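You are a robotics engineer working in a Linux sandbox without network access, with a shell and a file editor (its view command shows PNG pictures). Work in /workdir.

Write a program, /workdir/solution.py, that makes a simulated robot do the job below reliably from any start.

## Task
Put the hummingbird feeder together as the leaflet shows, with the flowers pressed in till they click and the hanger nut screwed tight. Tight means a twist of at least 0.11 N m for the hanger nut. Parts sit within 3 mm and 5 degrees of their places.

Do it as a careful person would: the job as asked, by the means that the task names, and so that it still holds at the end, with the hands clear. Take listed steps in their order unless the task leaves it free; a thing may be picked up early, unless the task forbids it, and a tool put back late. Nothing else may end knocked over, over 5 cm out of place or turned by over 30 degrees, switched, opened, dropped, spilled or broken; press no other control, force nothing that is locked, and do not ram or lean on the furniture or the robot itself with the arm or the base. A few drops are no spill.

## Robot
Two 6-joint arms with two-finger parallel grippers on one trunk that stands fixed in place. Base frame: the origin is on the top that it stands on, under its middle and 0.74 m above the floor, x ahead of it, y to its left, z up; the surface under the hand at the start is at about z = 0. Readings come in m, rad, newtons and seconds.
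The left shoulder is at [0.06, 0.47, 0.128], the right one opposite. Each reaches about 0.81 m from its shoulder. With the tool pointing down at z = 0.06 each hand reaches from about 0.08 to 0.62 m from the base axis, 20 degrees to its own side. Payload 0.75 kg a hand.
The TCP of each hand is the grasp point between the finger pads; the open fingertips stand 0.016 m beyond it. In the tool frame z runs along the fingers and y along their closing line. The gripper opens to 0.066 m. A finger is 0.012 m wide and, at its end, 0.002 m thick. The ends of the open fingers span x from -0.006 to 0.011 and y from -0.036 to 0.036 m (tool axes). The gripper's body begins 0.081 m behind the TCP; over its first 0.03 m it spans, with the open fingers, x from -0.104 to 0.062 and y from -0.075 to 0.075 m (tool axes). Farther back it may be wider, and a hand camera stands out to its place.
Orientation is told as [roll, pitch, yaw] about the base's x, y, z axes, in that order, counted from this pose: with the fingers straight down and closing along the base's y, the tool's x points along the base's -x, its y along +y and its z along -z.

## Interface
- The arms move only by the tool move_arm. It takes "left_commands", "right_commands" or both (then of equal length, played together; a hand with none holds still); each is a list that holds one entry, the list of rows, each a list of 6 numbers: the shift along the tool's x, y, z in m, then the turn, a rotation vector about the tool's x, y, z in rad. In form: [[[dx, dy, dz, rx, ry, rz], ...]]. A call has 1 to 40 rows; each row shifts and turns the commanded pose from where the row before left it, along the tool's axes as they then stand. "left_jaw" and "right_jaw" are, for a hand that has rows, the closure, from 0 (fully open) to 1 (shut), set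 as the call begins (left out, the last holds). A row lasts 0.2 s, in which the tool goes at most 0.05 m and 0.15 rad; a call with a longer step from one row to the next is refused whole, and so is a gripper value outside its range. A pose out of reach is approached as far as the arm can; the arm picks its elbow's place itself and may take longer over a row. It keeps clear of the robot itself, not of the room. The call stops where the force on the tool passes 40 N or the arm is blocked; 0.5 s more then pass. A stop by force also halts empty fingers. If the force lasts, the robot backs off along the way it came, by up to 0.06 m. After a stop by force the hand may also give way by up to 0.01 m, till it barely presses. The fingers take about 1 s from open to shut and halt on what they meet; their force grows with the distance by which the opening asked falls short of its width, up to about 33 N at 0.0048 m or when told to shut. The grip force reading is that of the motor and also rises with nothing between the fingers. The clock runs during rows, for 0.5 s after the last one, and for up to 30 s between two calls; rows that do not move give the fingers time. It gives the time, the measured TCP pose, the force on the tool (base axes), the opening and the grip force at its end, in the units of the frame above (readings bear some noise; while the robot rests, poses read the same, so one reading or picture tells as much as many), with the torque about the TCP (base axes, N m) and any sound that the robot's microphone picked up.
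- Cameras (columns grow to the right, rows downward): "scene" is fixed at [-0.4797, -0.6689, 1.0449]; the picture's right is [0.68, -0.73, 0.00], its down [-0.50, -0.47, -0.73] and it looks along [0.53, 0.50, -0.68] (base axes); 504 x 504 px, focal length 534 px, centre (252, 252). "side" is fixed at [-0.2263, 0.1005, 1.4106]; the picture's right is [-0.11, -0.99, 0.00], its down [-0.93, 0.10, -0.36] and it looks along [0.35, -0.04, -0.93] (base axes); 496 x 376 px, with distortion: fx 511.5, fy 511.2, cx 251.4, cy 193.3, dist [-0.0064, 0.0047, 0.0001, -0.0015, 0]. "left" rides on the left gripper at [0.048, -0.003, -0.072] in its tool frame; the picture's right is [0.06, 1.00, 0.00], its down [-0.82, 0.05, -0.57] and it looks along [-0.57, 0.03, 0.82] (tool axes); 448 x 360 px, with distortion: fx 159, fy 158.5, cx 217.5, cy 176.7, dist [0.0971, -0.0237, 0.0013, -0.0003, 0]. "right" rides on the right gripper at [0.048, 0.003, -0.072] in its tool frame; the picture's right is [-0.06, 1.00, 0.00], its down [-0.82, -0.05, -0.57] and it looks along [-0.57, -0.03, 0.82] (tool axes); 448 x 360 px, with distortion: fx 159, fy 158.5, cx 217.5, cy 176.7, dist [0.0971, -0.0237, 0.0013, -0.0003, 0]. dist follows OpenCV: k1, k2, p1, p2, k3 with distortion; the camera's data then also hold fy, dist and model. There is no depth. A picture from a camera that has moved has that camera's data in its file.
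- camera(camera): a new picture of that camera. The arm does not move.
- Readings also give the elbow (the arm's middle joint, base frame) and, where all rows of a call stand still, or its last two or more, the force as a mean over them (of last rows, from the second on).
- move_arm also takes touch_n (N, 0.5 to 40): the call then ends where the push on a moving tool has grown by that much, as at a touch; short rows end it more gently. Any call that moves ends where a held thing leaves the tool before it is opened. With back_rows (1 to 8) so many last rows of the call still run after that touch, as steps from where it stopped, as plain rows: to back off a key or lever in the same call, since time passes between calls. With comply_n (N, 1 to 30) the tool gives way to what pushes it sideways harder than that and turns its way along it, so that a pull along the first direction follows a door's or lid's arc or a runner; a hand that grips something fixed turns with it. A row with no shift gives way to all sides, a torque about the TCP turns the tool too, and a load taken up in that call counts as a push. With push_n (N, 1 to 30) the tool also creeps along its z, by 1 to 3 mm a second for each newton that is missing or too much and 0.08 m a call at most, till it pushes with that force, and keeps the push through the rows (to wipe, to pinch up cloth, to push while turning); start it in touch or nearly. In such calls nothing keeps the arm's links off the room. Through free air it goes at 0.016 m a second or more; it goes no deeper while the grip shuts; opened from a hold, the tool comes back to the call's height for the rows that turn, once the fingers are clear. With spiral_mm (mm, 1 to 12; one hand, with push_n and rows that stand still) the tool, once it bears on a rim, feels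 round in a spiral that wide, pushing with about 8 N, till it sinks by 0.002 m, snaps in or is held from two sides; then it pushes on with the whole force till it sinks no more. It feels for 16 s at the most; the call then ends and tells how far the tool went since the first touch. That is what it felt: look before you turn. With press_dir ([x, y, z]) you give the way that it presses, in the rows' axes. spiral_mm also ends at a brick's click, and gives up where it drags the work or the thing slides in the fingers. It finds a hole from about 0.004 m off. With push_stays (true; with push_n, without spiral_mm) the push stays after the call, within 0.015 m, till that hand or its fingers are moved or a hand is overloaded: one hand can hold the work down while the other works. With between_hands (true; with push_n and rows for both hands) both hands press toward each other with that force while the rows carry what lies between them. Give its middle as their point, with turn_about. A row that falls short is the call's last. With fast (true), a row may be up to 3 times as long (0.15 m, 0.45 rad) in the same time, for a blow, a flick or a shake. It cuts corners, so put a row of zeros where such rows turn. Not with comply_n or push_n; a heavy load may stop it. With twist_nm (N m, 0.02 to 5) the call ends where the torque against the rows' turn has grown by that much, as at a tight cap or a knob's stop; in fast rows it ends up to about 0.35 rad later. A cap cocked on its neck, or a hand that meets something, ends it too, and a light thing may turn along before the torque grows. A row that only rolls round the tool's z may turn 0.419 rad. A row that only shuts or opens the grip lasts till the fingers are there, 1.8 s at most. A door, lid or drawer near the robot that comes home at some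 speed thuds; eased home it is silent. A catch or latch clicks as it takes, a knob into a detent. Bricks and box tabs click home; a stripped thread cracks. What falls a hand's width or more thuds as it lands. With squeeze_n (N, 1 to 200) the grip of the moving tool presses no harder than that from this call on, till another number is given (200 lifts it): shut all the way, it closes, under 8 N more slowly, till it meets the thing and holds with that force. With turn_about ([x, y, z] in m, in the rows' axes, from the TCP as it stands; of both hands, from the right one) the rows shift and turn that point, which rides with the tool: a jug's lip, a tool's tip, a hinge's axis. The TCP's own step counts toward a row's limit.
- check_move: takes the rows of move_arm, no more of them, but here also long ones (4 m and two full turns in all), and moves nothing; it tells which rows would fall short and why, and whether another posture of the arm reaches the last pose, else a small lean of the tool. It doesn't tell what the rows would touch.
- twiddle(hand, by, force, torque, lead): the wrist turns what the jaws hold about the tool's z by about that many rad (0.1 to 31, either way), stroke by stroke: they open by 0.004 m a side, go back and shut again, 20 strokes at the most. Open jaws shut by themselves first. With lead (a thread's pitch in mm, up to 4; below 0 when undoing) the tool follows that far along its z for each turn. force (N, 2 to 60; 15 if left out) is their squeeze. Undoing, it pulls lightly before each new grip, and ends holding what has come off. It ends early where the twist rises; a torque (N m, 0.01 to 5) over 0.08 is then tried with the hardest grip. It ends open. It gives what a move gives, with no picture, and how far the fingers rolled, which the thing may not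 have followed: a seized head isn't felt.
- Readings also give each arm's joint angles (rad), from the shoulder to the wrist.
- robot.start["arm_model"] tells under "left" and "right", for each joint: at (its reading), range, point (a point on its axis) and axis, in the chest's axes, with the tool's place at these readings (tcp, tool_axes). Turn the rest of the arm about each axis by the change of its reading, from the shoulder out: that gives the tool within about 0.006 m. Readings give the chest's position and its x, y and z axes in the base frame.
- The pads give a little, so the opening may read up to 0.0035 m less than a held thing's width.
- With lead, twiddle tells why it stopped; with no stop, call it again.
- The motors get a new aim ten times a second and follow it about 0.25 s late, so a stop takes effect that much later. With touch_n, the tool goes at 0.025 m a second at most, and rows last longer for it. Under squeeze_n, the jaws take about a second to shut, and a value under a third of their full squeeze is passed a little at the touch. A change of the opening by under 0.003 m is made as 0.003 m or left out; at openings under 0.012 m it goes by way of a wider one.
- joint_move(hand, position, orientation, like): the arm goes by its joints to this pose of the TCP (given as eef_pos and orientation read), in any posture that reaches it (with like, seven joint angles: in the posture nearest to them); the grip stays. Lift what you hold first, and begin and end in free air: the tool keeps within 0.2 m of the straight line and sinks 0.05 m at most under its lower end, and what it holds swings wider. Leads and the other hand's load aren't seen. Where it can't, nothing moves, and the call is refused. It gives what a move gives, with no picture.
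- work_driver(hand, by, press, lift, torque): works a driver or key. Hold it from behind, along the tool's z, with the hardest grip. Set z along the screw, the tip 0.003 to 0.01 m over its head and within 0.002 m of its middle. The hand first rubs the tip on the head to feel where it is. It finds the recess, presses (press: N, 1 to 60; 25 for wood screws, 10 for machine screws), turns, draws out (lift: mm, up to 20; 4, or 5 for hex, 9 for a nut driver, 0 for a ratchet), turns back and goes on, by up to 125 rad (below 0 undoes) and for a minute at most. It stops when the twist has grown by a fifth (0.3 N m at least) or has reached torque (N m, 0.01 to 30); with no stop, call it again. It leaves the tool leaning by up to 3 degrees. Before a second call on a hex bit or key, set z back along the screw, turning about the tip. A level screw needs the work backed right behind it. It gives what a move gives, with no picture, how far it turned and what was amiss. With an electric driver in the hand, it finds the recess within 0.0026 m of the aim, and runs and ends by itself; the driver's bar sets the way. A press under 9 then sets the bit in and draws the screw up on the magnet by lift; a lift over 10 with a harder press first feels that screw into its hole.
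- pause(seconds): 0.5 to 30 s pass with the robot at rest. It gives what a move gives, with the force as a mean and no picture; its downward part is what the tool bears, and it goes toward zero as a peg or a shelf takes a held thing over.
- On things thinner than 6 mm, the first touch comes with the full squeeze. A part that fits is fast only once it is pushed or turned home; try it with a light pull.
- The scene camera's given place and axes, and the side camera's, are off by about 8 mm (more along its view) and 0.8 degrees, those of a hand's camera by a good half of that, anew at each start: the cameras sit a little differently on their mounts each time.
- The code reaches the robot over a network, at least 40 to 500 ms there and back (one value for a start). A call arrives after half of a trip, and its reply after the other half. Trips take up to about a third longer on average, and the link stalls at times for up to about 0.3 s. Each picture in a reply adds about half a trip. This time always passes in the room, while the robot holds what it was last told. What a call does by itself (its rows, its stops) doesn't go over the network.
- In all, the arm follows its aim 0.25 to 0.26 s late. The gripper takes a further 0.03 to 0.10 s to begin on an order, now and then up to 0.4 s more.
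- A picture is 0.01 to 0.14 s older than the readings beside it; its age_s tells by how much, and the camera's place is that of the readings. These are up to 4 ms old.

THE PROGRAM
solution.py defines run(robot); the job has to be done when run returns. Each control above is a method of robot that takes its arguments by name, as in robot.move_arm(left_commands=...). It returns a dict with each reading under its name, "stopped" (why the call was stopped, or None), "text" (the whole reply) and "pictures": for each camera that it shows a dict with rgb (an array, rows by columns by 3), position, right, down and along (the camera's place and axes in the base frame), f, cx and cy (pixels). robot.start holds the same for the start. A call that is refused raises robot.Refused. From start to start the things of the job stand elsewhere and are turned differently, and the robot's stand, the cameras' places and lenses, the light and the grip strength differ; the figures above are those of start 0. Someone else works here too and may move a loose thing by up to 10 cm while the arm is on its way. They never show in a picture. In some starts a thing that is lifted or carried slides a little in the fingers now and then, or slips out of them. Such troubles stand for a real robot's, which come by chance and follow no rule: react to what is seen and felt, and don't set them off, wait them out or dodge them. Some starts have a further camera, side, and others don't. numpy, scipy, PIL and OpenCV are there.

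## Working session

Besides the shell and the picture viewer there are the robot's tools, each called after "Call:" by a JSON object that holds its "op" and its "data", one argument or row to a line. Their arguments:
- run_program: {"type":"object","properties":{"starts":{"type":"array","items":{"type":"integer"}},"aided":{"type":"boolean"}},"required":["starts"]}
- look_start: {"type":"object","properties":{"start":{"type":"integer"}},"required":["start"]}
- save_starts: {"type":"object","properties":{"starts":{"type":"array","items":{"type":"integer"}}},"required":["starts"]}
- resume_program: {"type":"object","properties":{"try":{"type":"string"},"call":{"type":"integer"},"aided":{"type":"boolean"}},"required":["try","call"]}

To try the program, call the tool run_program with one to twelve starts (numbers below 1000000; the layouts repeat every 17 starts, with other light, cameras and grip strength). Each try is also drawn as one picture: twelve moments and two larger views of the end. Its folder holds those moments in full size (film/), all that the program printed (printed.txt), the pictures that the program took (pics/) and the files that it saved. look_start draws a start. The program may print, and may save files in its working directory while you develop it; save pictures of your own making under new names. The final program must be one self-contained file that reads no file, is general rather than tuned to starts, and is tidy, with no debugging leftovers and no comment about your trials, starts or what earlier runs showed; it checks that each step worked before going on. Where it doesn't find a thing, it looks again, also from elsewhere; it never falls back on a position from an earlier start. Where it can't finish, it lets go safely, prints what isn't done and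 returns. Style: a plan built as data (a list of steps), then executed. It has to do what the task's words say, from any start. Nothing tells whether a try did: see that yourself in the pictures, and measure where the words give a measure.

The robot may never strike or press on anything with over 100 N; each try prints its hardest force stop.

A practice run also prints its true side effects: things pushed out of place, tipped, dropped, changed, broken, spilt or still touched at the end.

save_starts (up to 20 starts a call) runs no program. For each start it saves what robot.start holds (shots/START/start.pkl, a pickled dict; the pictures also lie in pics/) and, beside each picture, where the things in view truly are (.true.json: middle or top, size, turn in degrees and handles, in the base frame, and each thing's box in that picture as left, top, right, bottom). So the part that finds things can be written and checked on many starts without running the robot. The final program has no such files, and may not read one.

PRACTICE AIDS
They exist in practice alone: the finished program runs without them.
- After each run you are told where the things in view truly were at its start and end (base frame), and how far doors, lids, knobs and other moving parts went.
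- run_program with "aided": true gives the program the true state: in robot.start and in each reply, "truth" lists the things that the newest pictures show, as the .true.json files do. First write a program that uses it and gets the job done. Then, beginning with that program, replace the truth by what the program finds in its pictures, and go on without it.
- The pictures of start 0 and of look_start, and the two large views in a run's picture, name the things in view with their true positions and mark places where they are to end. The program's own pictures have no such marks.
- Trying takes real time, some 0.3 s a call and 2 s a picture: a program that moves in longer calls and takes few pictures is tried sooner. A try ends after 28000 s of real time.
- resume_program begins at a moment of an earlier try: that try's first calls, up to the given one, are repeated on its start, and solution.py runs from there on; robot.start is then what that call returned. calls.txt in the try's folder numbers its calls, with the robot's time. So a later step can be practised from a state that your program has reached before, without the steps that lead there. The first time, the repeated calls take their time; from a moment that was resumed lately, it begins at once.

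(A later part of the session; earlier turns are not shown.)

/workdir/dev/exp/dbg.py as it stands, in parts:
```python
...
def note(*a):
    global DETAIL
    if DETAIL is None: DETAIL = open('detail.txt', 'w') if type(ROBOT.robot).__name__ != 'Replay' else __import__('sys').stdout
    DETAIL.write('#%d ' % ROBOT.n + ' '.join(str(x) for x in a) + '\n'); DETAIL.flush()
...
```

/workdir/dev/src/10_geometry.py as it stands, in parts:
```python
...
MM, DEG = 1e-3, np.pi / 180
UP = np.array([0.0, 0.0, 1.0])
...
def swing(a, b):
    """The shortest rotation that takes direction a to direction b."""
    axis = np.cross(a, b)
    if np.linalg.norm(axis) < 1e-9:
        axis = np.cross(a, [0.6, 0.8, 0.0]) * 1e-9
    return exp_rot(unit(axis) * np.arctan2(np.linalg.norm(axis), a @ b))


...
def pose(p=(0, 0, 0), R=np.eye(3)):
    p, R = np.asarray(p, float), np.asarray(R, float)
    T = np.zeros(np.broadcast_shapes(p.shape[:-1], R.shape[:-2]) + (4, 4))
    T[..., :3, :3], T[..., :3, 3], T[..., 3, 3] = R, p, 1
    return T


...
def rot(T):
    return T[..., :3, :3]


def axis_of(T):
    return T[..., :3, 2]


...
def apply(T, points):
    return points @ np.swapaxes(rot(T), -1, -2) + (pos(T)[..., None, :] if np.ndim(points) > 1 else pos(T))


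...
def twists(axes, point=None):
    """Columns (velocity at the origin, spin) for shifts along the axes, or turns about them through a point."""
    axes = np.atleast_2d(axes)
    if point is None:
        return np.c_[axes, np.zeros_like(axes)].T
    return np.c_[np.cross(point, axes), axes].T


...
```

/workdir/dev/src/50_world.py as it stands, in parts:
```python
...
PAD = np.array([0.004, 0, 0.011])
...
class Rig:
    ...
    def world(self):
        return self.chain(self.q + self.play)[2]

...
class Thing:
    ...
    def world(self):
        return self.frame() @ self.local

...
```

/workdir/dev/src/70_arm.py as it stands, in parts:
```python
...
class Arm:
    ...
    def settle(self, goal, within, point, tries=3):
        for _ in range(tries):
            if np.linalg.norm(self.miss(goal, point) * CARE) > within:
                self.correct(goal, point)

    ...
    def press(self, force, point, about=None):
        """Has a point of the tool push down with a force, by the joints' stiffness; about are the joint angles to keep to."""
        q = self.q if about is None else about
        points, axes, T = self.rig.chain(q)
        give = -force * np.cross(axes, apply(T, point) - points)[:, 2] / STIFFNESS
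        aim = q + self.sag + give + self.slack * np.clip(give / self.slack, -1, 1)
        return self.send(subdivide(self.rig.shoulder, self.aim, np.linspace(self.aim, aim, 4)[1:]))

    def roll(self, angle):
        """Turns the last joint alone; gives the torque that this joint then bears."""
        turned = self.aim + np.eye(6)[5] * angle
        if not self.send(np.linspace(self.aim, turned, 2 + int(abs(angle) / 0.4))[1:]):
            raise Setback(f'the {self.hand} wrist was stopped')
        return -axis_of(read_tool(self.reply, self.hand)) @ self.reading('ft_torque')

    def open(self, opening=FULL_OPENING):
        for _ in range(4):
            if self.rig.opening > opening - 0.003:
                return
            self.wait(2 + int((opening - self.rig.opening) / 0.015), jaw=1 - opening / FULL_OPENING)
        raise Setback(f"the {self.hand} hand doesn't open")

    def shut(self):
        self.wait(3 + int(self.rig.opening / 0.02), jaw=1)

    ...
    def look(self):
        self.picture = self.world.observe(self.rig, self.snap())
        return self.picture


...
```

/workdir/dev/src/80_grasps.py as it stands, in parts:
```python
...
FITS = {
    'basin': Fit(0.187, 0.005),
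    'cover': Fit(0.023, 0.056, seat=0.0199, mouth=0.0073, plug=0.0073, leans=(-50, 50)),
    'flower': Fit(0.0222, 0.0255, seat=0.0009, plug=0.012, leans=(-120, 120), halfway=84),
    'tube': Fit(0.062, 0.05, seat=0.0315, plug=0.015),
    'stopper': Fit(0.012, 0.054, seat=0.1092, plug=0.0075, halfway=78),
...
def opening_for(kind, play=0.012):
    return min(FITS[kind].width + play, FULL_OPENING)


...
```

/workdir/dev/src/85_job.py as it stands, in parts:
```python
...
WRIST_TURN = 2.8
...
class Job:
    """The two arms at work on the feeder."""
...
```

```bash
cd /workdir/dev; cat src/70_arm.py src/90_plan.py; cat exp/dbg.py; cat build.py
```

```text
# ---------------------------------------------------------------- moving an arm

USUAL_SAG, USUAL_SLACK = np.array([[0, -11, -10, 0, 0, 0], [7, 8, 9, 4, 5, 7]]) * 1e-3
STIFFNESS, ELBOW = np.array([43, 290, 240, 10, 37, 10]), 2
CARE = np.array([1, 1, 0.6, 0.04, 0.04, 0.02])  # how much shifts and turns of the tool count against each other


class Setback(Exception):
    """A step didn't work out and may be tried again."""


class Arm:
    """Steers one arm in its joints, each of which trails its aim by a friction lag that is learnt on the way."""

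    def __init__(self, robot, world, hand):
        self.robot, self.world, self.hand, self.rig = robot, world, hand, world.rigs[hand]
        self.reply, self.aim, self.synced, self.picture = robot.start, self.rig.q.copy(), False, None
        self.sag, self.slack, self.sounds = USUAL_SAG.copy(), USUAL_SLACK.copy(), ''

    @property
    def q(self):
        return self.rig.q

    @property
    def tool(self):
        return self.rig.world()

    @property
    def load(self):
        return next((thing for thing in self.world.known() if thing.holder is self.rig), None)

    def reading(self, name):
        return self.reply[f'{self.hand}_{name}']

    def take(self, reply):
        """Takes in the robot's reply; false if the arm didn't get through its rows."""
        self.reply, self.rig.play, self.rig.q = reply, np.zeros(6), read_joints(reply, self.hand)
        self.rig.read(read_tool(reply, self.hand))
        self.rig.opening = self.reading('grip_width')
        self.sounds += ' '.join(line for line in reply['text'].lower().splitlines() if 'sound' in line or 'hear' in line)
        if reply['stopped'] or 'out of reach' in reply['text']:
            self.aim, self.synced = self.q.copy(), False
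            return False
        return True

    def send(self, aims, jaw=None, **options):
        """Commands the poses of these joint angles, a row each; false if the robot stopped on the way."""
        for first in range(0, len(aims), 40):
            part = aims[first:first + 40]
            T = linkage(self.rig.shoulder, np.r_[[self.aim], part])[2]
            steps = inv(T[:-1]) @ T[1:]
            options[self.hand + '_commands'] = [np.c_[pos(steps), log_rot(rot(steps))].round(9).tolist()]
            if jaw is not None:
                options[self.hand + '_jaw'] = float(np.clip(jaw, 0, 1))
            try:
                reply = self.robot.move_arm(**options)
            except self.robot.Refused as refusal:
                raise Setback(f'a move was refused: {refusal}') from None
            self.aim = part[-1].copy()
            if not self.take(reply):
                return False
        return True

    def wait(self, rows=1, **options):
        return self.send(np.tile(self.aim, (rows, 1)), **options)

    def sync(self):
        """Makes the commanded pose known again after a stop, by commanding the present pose outright."""
        q = self.q.copy()
        T = linkage(self.rig.shoulder, q)[2]
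        try:
            reply = self.robot.joint_move(hand=self.hand, position=pos(T).tolist(), like=np.insert(q * mirror(self.hand), 2, 0).tolist(),
                                          orientation=Rotation.from_matrix(rot(T) @ TOOL_DOWN).as_euler('xyz').tolist())
        except self.robot.Refused:
            return
        self.aim, self.synced = q, True
        self.take(reply)

    def steer(self, targets, lead=1.0, free=True, **options):
        """Leads the joints through these angles, with each aim ahead by the lag for the way that the joint turns.
        A move that isn't free may end on something, and teaches the lags only if it gets down to its end."""
        lag = np.clip(self.aim - self.q, self.sag - self.slack, self.sag + self.slack)
        way, turned_at, aims = np.zeros(6), self.q.copy(), []
        for target, later in zip(targets, np.r_[targets[1:], targets[-1:]]):
            moving = np.abs(later - turned_at) > 0.0012
            way, turned_at = np.where(moving, np.sign(later - turned_at), way), np.where(moving, later, turned_at)
            aims.append(target + np.where(way != 0, self.sag + way * self.slack * lead, lag))
        done = self.send(subdivide(self.rig.shoulder, self.aim, np.array(aims)), **options)
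        if done and (free or np.diff(pos(self.rig.chain(np.array([targets[-1], self.q]))[2])[:, 2]) < 0.0015):
            short = np.clip(targets[-1] - self.q, -0.012, 0.012) * (way != 0)
            self.sag = np.clip(self.sag + 0.4 * short, USUAL_SAG - 0.02, USUAL_SAG + 0.02)
            self.slack = np.clip(self.slack + 0.1 * short * way, 0.4 * USUAL_SLACK, 2 * USUAL_SLACK)
        return done

    def miss(self, goal, point=np.zeros(3)):
        """The shift and the turn that would take a point of the tool to where a goal pose has it."""
        return np.r_[apply(goal, point) - apply(self.tool, point), log_rot(rot(goal) @ rot(self.tool).T)]

    def near(self, goal, far, angle):
        off = self.miss(goal)
        return np.linalg.norm(off[:3]) < far and np.linalg.norm(off[3:]) < angle

    def correct(self, goal, point, free=True):
        """A small step that takes a point of the tool to its place, with as little motion of the joints as will do.
        The elbow moves in jerks, so it keeps still unless it has more than a jerk to go."""
        points, axes, T = self.rig.chain(self.q)
        J = twists(axes, points - apply(T, point)) * CARE[:, None]
        step = damped(J, self.miss(goal, point) * CARE)
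        if abs(step[ELBOW]) < 0.02:
            step = damped(J * (np.arange(6) != ELBOW), self.miss(goal, point) * CARE)
        if not self.steer((self.q + step)[None], lead=0.9, free=free):
            raise Setback(f'the {self.hand} hand met something')

    def settle(self, goal, within, point, tries=3):
        for _ in range(tries):
            if np.linalg.norm(self.miss(goal, point) * CARE) > within:
                self.correct(goal, point)

    def sink(self, level, point, depth):
        """Lowers a point of the tool to a depth under a level pose, in small steps that also correct its drift;
        gives the pose in which something began to bear it, if anything did."""
        aim = height = lowest = -self.miss(level, point)[2]
        touch, least = self.tool, self.reading('force')[2]
        while height > -depth:
            aim = min(aim, height) - 0.002
            self.correct(shifted(level, UP * aim), point, free=False)
            height, force = -self.miss(level, point)[2], self.reading('force')[2]
            if height < lowest - 0.0007 and height - aim < 0.012:
                lowest, touch, least = height, self.tool, min(least, force)
            elif force > max(4.5, least + 1.5) or height - aim > 0.009:
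                return touch
        return None

    def line(self, goal, step=0.012, **options):
        """Moves the tool straight to a pose, about a step a row and gently at the end."""
        T = self.tool
        spin = log_rot(rot(goal) @ rot(T).T)
        share = easing(max(np.linalg.norm(pos(goal) - pos(T)) / step, np.linalg.norm(spin) / 0.1))
        targets = self.rig.joints_for(pose(pos(T) + share * (pos(goal) - pos(T)), exp_rot(share * spin) @ rot(T)), self.q)
        room = Space(self.world, self.rig).arm_room(np.r_[[self.q], targets])
        if room.min() < min(room[0], 0) - 0.006:
            raise Setback(f'the {self.hand} arm has no room')
        return self.steer(targets, **options)

    def press(self, force, point, about=None):
        """Has a point of the tool push down with a force, by the joints' stiffness; about are the joint angles to keep to."""
        q = self.q if about is None else about
        points, axes, T = self.rig.chain(q)
        give = -force * np.cross(axes, apply(T, point) - points)[:, 2] / STIFFNESS
        aim = q + self.sag + give + self.slack * np.clip(give / self.slack, -1, 1)
        return self.send(subdivide(self.rig.shoulder, self.aim, np.linspace(self.aim, aim, 4)[1:]))

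    def roll(self, angle):
        """Turns the last joint alone; gives the torque that this joint then bears."""
        turned = self.aim + np.eye(6)[5] * angle
        if not self.send(np.linspace(self.aim, turned, 2 + int(abs(angle) / 0.4))[1:]):
            raise Setback(f'the {self.hand} wrist was stopped')
        return -axis_of(read_tool(self.reply, self.hand)) @ self.reading('ft_torque')

    def open(self, opening=FULL_OPENING):
        for _ in range(4):
            if self.rig.opening > opening - 0.003:
                return
            self.wait(2 + int((opening - self.rig.opening) / 0.015), jaw=1 - opening / FULL_OPENING)
        raise Setback(f"the {self.hand} hand doesn't open")

    def shut(self):
        self.wait(3 + int(self.rig.opening / 0.02), jaw=1)

    def balls(self):
        """The fingers and their load."""
        balls, load = finger_balls(self.rig.opening), self.load
        if load is None:
            return balls
        inside = filling(load.shape)
        return np.r_[balls, np.c_[apply(load.local, inside[:, :3]), inside[:, 3]]]

    def filled(self, kind):
        """Whether the fingers stand as far apart as they do on such a part."""
        return max(FITS[kind].width - 0.006, 0.001) < self.rig.opening < FITS[kind].width + 0.003

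    def travel(self, q, **options):
        """Goes round all obstacles to these joint angles."""
        if not self.synced:
            self.sync()
        route = find_route(Space(self.world, self.rig), self.q, q, self.balls())
        if route is None:
            raise Setback(f'the {self.hand} arm has no free way')
        pace = 0.035 if self.load else 0.05
        for a, b in zip(route, route[1:]):
            share = easing(max(np.linalg.norm((b - a) * JOINT_LEVERS) / pace, np.abs(b - a).max() / 0.14))
            if not self.steer(a + share * (b - a), **options):
                raise Setback(f'the {self.hand} arm was stopped on its way')

    def snap(self):
        """A picture from the hand's camera, once the arm is at rest."""
        self.wait()
        data = self.robot.camera(camera=self.hand)['pictures'][self.hand]
        self.rig.note_mount(read_tool(self.reply, self.hand), told_pose(data))
        return data

    def look(self):
        self.picture = self.world.observe(self.rig, self.snap())
        return self.picture


def damped(J, wanted):
    return np.linalg.solve(J.T @ J + 1e-4 * np.eye(6), J.T @ wanted)


def easing(steps):
    """Shares of a way, about so many steps long, that slow down towards its end."""
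    pace = np.r_[0.5, np.ones(int(steps)), [0.5, 0.2] if steps > 1 else []]
    return np.cumsum(pace)[:, None] / pace.sum()


def subdivide(shoulder, first, aims):
    """Puts in rows wherever a step would be longer than the robot takes."""
    aims = np.r_[[first], aims]
    T = linkage(shoulder, aims)[2]
    steps = inv(T[:-1]) @ T[1:]
    counts = 1 + np.maximum(np.linalg.norm(pos(steps), axis=1) / 0.046, np.linalg.norm(log_rot(rot(steps)), axis=1) / 0.138).astype(int)
    return np.concatenate([np.linspace(a, b, count + 1)[1:] for a, b, count in zip(aims, aims[1:], counts)])


# ---------------------------------------------------------------- the plan

@dataclass
class Step:
    """Something to do, and a test of whether it is done; with no test, it is done once it has gone through."""
    name: str
    do: Callable
    done: Callable = None
    tries: int = 6
    needed: bool = True


def stacking(kind, name):
    return Step(name, lambda job: job.stack(kind), lambda job: job.world[kind].done)


PLAN = [
    Step('find the parts', Job.look_round, tries=2),
    stacking('cover', 'put the cover on the basin'),
    *[Step(f'press in flower {k} of 5', Job.plant, lambda job, k=k: job.planted() >= k) for k in range(1, 6)],
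    stacking('tube', 'put the tube into the collar'),
    stacking('stopper', 'put the stopper into the tube'),
    stacking('shade', 'put the rain shade on'),
    Step('move the feeder within reach from above', Job.make_room, tries=2, needed=False),
    stacking('moat', 'put the ant moat on'),
    Step('screw the hanger nut tight', Job.screw, lambda job: job.world['nut'].done),
    Step('look the feeder over', Job.inspect, tries=2, needed=False),
]


def attempt(action, *arguments):
    """Whether an action goes through without a setback."""
    try:
        action(*arguments)
    except Setback as setback:
        print(f'Setback: {setback}')
        return False
    return True


def carry_out(job, step):
    job.start_afresh()
    for _ in range(step.tries):
        through = attempt(step.do, job)
        if not through:
            any(attempt(job.recover) for _ in range(3))
        if step.done(job) if step.done else through:
            return True
    return False


def run(robot):
    job = Job(robot)
    for k, step in enumerate(PLAN):
        if not carry_out(job, step) and step.needed:
            attempt(job.clear_hands)
            print('Not done:', '; '.join(left.name for left in PLAN[k:] if left.needed))
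            return
    astray = [thing.kind for thing in job.world.things if thing.kind != 'basin' and not seated(thing)]
    print(f'Not seen in place: {", ".join(astray)}' if astray else 'The feeder is put together.')
def mm(v): return np.round(np.asarray(v) * 1e3, 1)
DETAIL = None
def note(*a):
    global DETAIL
    if DETAIL is None: DETAIL = open('detail.txt', 'w') if type(ROBOT.robot).__name__ != 'Replay' else __import__('sys').stdout
    DETAIL.write('#%d ' % ROBOT.n + ' '.join(str(x) for x in a) + '\n'); DETAIL.flush()
def tell(t):
    T = t.local
    if T is None: return t.kind + ' unknown'
    return '%s@%s p%s tilt %.1f az %.0f spin %.1f sup %s' % (t.kind, getattr(t.holder, 'kind', getattr(t.holder, 'hand', 'table')), mm(pos(T)), tilt_of(t.world()) / DEG, azimuth(axis_of(t.world())) / DEG,
        wrap(azimuth(T[:3, 0]), FIFTH) / DEG, t.match and '%.2f/%.2f' % (t.match.support, t.match.view))
def true_of(t):
    c = [o for o in ROBOT.truth or [] if NAME.get(o['name']) == t.kind]
    if not c or not t.known: return ''
    p = apply(t.world(), UP * t.shape.height / 2); o = min(c, key=lambda o: np.linalg.norm(p - o['centre']))
    return 'TRUE %s foot %s tilt %s' % (mm(o['centre']).astype(int).tolist(), o['foot_top_z'][0], o['tilt'])
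def wrap_method(cls, name, after):
    f = getattr(cls, name)
    def g(s, *a, **k):
        r = f(s, *a, **k); after(s, r, *a, **k); return r
    setattr(cls, name, g)
def after_look(a, pic):
    R = a.robot
    if R.file: cv2.imwrite('v%04d_%s.jpg' % (R.n, a.hand), draw(a.world, a.rig, pic)[..., ::-1])
    note('look', a.hand, 'w%.1f' % (a.rig.opening * 1e3), ' '.join('%s%.2f' % (t.kind[:2], t.match.support) for t in a.world.things if t.match), 'MISS', ','.join(t.kind[:2] + '?' * (not t.known) for t in a.world.things if t.misses or not t.known), tell(a.load) + ' ' + true_of(a.load) if a.load else '')
wrap_method(Arm, 'look', after_look)
wrap_method(Job, 'approach', lambda j, r, t, seat: note('APPROACH', tell(t), true_of(t), r[0].hand, 'pitch %.0f' % (np.arctan2(r[1][2, 0], -r[1][2, 2]) / DEG), 'final', getattr(r[2], 'final', r[2]), 'q', r[0].q.round(2)))
wrap_method(Job, 'leave', lambda j, r, arm, t, *a: note('LEFT', tell(t), true_of(t)))
wrap_method(Job, 'put_down', lambda j, r, arm, t, *a: note('PUT', tell(t), true_of(t)))
wrap_method(Job, 'look_round', lambda j, r: note('SURVEY', compare(j.world, ROBOT.start.get('truth') or []), [t.kind for t in j.world.things if not t.sure], {k: mm(pos(f.T)) for k, f in j.world.fixtures.items()}))
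PLAN[0].do = Job.look_round
wrap_method(Job, 'peck', lambda j, r, arm, t, offset, depth: note('  PECK', t.kind, 'aim', mm(offset), 'got', mm(j.over_seat(t) if r is None else r), r is None, 'F', arm.reading('force')))
wrap_method(Job, 'move_feeder', lambda j, r, shift: note('MOVED FEEDER', mm(shift.by), '%.0f' % (shift.spin / DEG), tell(j.world['basin']), true_of(j.world['basin'])))
wrap_method(Job, 'study', lambda j, r, t: note('STUDY', r, tell(t), true_of(t)))
wrap_method(Arm, 'press', lambda a, r, force, point, about=None: note('  press %s' % force, r, mm(apply(a.tool, point)), 'F', a.reading('force')))
_stroke = Job.stroke
def stroke(J, arm, nut, twists):
    n = len(twists)
    try: return _stroke(J, arm, nut, twists)
    finally: note('STROKE', ' '.join('%d' % (1e3 * v) for v in twists[n:]), tell(nut), true_of(nut), [o['yaw'] for o in ROBOT.truth or [] if 'basin' in o['name']])
Job.stroke = stroke
_attempt = attempt
def attempt(action, *arguments):
    def act(*a):
        try: action(*a)
        except Setback as e: note('SETBACK', e, [f.name for f in traceback.extract_tb(e.__traceback__)][1:]); print('#%d' % ROBOT.n, end=' '); raise
    return _attempt(act, *arguments)
_carry_out = carry_out
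def carry_out(job, step):
    t0, c0 = time.time(), time.process_time(); r = _carry_out(job, step)
    note('STEP', step.name, r, 't', ROBOT.last.get('time'), 'real %.0f cpu %.0f' % (time.time() - t0, time.process_time() - c0))
    if ROBOT.file: open('cp_%02d.bin' % PLAN.index(step), 'wb').write(freeze(job))
    global JOB; JOB = job
    return r
_run = run
def run(robot):
    global ROBOT
    ROBOT = Recorder(robot); _run(ROBOT); after_run()
def after_run(): pass
def resumed(robot):
    global ROBOT
    ROBOT = robot = Recorder(robot); J = thaw(BLOB, robot)
    return robot, J, J.world
import sys, glob, base64
parts=[open(f).read() for f in sorted(glob.glob('/workdir/dev/src/*.py'))]
text=''.join(p.rstrip('\n')+('\n\n' if i==0 else '\n\n\n') for i,p in enumerate(parts)).rstrip('\n')+'\n'
if len(sys.argv)>1:
    text+='\n\n'+open('/workdir/dev/rec.py').read()+open('/workdir/dev/viz.py').read()
    if len(sys.argv)>2: text+='\nBLOB = base64.b64decode(%r)\n'%base64.b64encode(open(sys.argv[2],'rb').read())
    else: text+='\nBLOB = None\n'
    text+=open('/workdir/dev/exp/dbg.py').read()+open('/workdir/dev/exp/%s.py'%sys.argv[1]).read()
compile(text,'solution.py','exec')
open('/workdir/solution.py','w').write(text); print(len(text.splitlines()),'lines')
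```

```bash
cd /workdir/dev; cat t51.py t52.py; ls exp; cat rec.py
```

```text
from sn import *
import sys,re
for run in sys.argv[1:]:
    L=[x for x in read_log(run) if not isinstance(x[2],str)]
    ns=[int(l.split()[0][1:]) for l in open('/workdir/runs/%s/detail.txt'%run) if 'STROKE' in l]
    hand=[k for k in L[ns[-1]][1] if k.endswith('commands')][0][:-9]
    out=[];prev=None;tot=0
    for n in range(ns[-2]-4,ns[-1]+3):
        name,kw,r=L[n]
        if name!='move_arm': continue
        tr={o['name']:o for o in r.get('truth') or []}
        if 'hanger nut' not in tr or 'feeder basin' not in tr: continue
        rel=tr['hanger nut']['yaw']-tr['feeder basin']['yaw']
        if prev is not None: tot+=-((rel-prev+180)%360-180)
        prev=rel; tw=-axis_of(read_tool(r,hand))@r[hand+'_ft_torque']
        out.append('%d/%d/%d:%d%s'%(read_joints(r,hand)[5]/DEG,tot,tr['feeder basin']['yaw'],tw*1e3,'o'*(r[hand+'_grip_width']>.03)))
    print(run,'(wrist/nut-rel/basin:torque)',' '.join(out))
from sn import *
import sys,re
for run in sys.argv[1:]:
    L=[x for x in read_log(run) if not isinstance(x[2],str)]
    D=open('/workdir/runs/%s/detail.txt'%run).read().splitlines()
    ns=[int(l.split()[0][1:]) for l in D if 'STROKE' in l]; n0=[int(l.split()[0][1:]) for l in D if 'PECK nut' in l][-1]
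    hand=[k for k in L[ns[-1]][1] if k.endswith('commands')][0][:-9]
    out=[];prev=None;tot=0;w0=None;first=None
    for n in range(n0,ns[-1]+1):
        name,kw,r=L[n]
        if name!='move_arm': continue
        tr={o['name']:o for o in r.get('truth') or []}
        if 'hanger nut' not in tr or 'feeder basin' not in tr: continue
        rel=tr['hanger nut']['yaw']-tr['feeder basin']['yaw']
        if prev is not None: tot+=-((rel-prev+180)%360-180)
        else: first=rel
        prev=rel; tw=-axis_of(read_tool(r,hand))@r[hand+'_ft_torque']; w=read_joints(r,hand)[5]
        if w0 is not None and w-w0>.05 and r[hand+'_grip_width']<.03: out.append((tot,tw*1e3,tr['feeder basin']['yaw'],r[hand+'_grip_force']))
        w0=w
    print(run,'first %d final rel %d grip %.0f'%(first%360,prev%360,out[-1][3]),' '.join('%d:%d'%o[:2]+('' if o[2]==p[2] else '(b%+d)'%((o[2]-p[2]+180)%360-180)) for p,o in zip(out[-14:],out[-13:])))
creep.py
dbg.py
e1.py
e2.py
e3.py
e4.py
e5.py
e6.py
e7.py
e8.py
e9.py
full.py
selfmap.py
strip.py
import pickle, time, traceback, base64, zlib, io
np.set_printoptions(precision=4, suppress=True, linewidth=220)
class Recorder:
    def __init__(s, robot):
        s.robot, s.start, s.Refused, s.n = robot, robot.start, robot.Refused, 0
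        s.file = None if type(robot).__name__ == 'Replay' else open('log.pkl', 'wb'); s.log(('start', {}, robot.start)); s.truth = robot.start.get('truth'); s.last = robot.start
    def log(s, item):
        if s.file: pickle.dump(item, s.file); s.file.flush()
    def __getattr__(s, name):
        def call(**kw):
            try: r = getattr(s.robot, name)(**kw)
            except s.Refused as e:
                print('REFUSED', name, e); s.log((name, kw, str(e))); raise
            s.n += 1; s.log((name, kw, r))
            s.truth = r.get('truth')
            if name != 'camera': s.last = r
            odd = [l for l in r['text'].splitlines() if not l.startswith(('stops so', 'time', 'left_', 'right_', 'chest', 'left joints allow', 'right joints allow'))]
            if name != 'camera' and (odd or r['stopped']): note('  t=%s %s %s %s' % (r.get('time'), name, r['stopped'], odd))
            return r
        return call
class Pk(pickle.Pickler):
    def persistent_id(s, o):
        if isinstance(o, Shape): return next(k for k, v in SHAPES.items() if v is o)
        if isinstance(o, (Match, Picture)): return 'none'
        if isinstance(o, Recorder): return 'robot'
        if isinstance(o, np.ndarray) and o.size > 20000: return 'none'
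        if isinstance(o, type) and o.__name__ in ('World','Rig','Thing','Lens','Fixture','Arm','Job','Grasp'): return 'class:' + o.__name__
def freeze(state):
    f = io.BytesIO(); Pk(f).dump(state); return zlib.compress(f.getvalue())
def thaw(blob, robot):
    u = pickle.Unpickler(io.BytesIO(zlib.decompress(blob)))
    u.persistent_load = lambda k: None if k == 'none' else robot if k == 'robot' else globals()[k[6:]] if k.startswith('class:') else SHAPES[k]
    state = u.load()
    for rig in state.world.rigs.values(): rig.lens.grid = rig.lens.rays(np.dstack(np.meshgrid(*(np.arange(0, n, 4) for n in rig.lens.size))))
    return state
def checkpoint(robot, state, name):
    print('CHECKPOINT', name, 'call', robot.n, 't', robot.last.get('time'))
    if robot.file: open('cp_%s.bin' % name, 'wb').write(freeze(state))
```

```bash
cd /workdir/dev; cat > exp/twist.py <<'EOF'
def rel_yaw():
    tr = {o['name']: o for o in ROBOT.truth or []}
    if 'hanger nut' not in tr or 'feeder basin' not in tr: return None, None
    return tr['hanger nut']['yaw'] - tr['feeder basin']['yaw'], tr['feeder basin']['yaw']
_stroke2 = Job.stroke
def stroke2(J, arm, nut, twists):
    r = _stroke2(J, arm, nut, twists)
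    if not r: return r
    pad = PAD * [0, 1, 1]
    r0, b0 = rel_yaw()
    def rec(v):
        r1, b1 = rel_yaw()
        return '%s/%s:%d' % ('?' if r1 is None or r0 is None else -((r1 - r0 + 180) % 360 - 180), '?' if b1 is None or b0 is None else (b1 - b0 + 180) % 360 - 180, v * 1e3)
    def regrip(q5):
        arm.press(0, pad); arm.open(opening_for('nut')); arm.roll(q5 - arm.aim[5]); arm.look()
        R = swing(axis_of(arm.tool), -UP) @ rot(arm.tool)
        arm.settle(pose(apply(nut.world(), UP * FITS['nut'].grip) - R @ pad, R), MM, pad, tries=4)
    note('EXP base %d last %s' % (1e3 * np.percentile(twists, 35), [int(1e3 * v) for v in twists[-6:]]))
    regrip(-1.0)
    note('EXP free fwd', [int(1e3 * arm.roll(0.08)) for _ in range(5)], 'back', [int(1e3 * arm.roll(-0.08)) for _ in range(5)])
    arm.shut(); arm.press(12, pad)
    note('EXP back', ' '.join(rec(arm.roll(-0.04)) for _ in range(22)))
    out = []; arm.sounds = ''
    for k in range(70):
        if arm.aim[5] > WRIST_TURN - 0.1: break
        v = arm.roll(0.06); out.append(rec(v))
        if v > 0.95 or 'crack' in arm.sounds: break
    note('EXP fwd', ' '.join(out), arm.sounds)
    arm.press(0, pad)
    return r
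Job.stroke = stroke2
EOF
python3 build.py twist
```

```text
2497 lines
```

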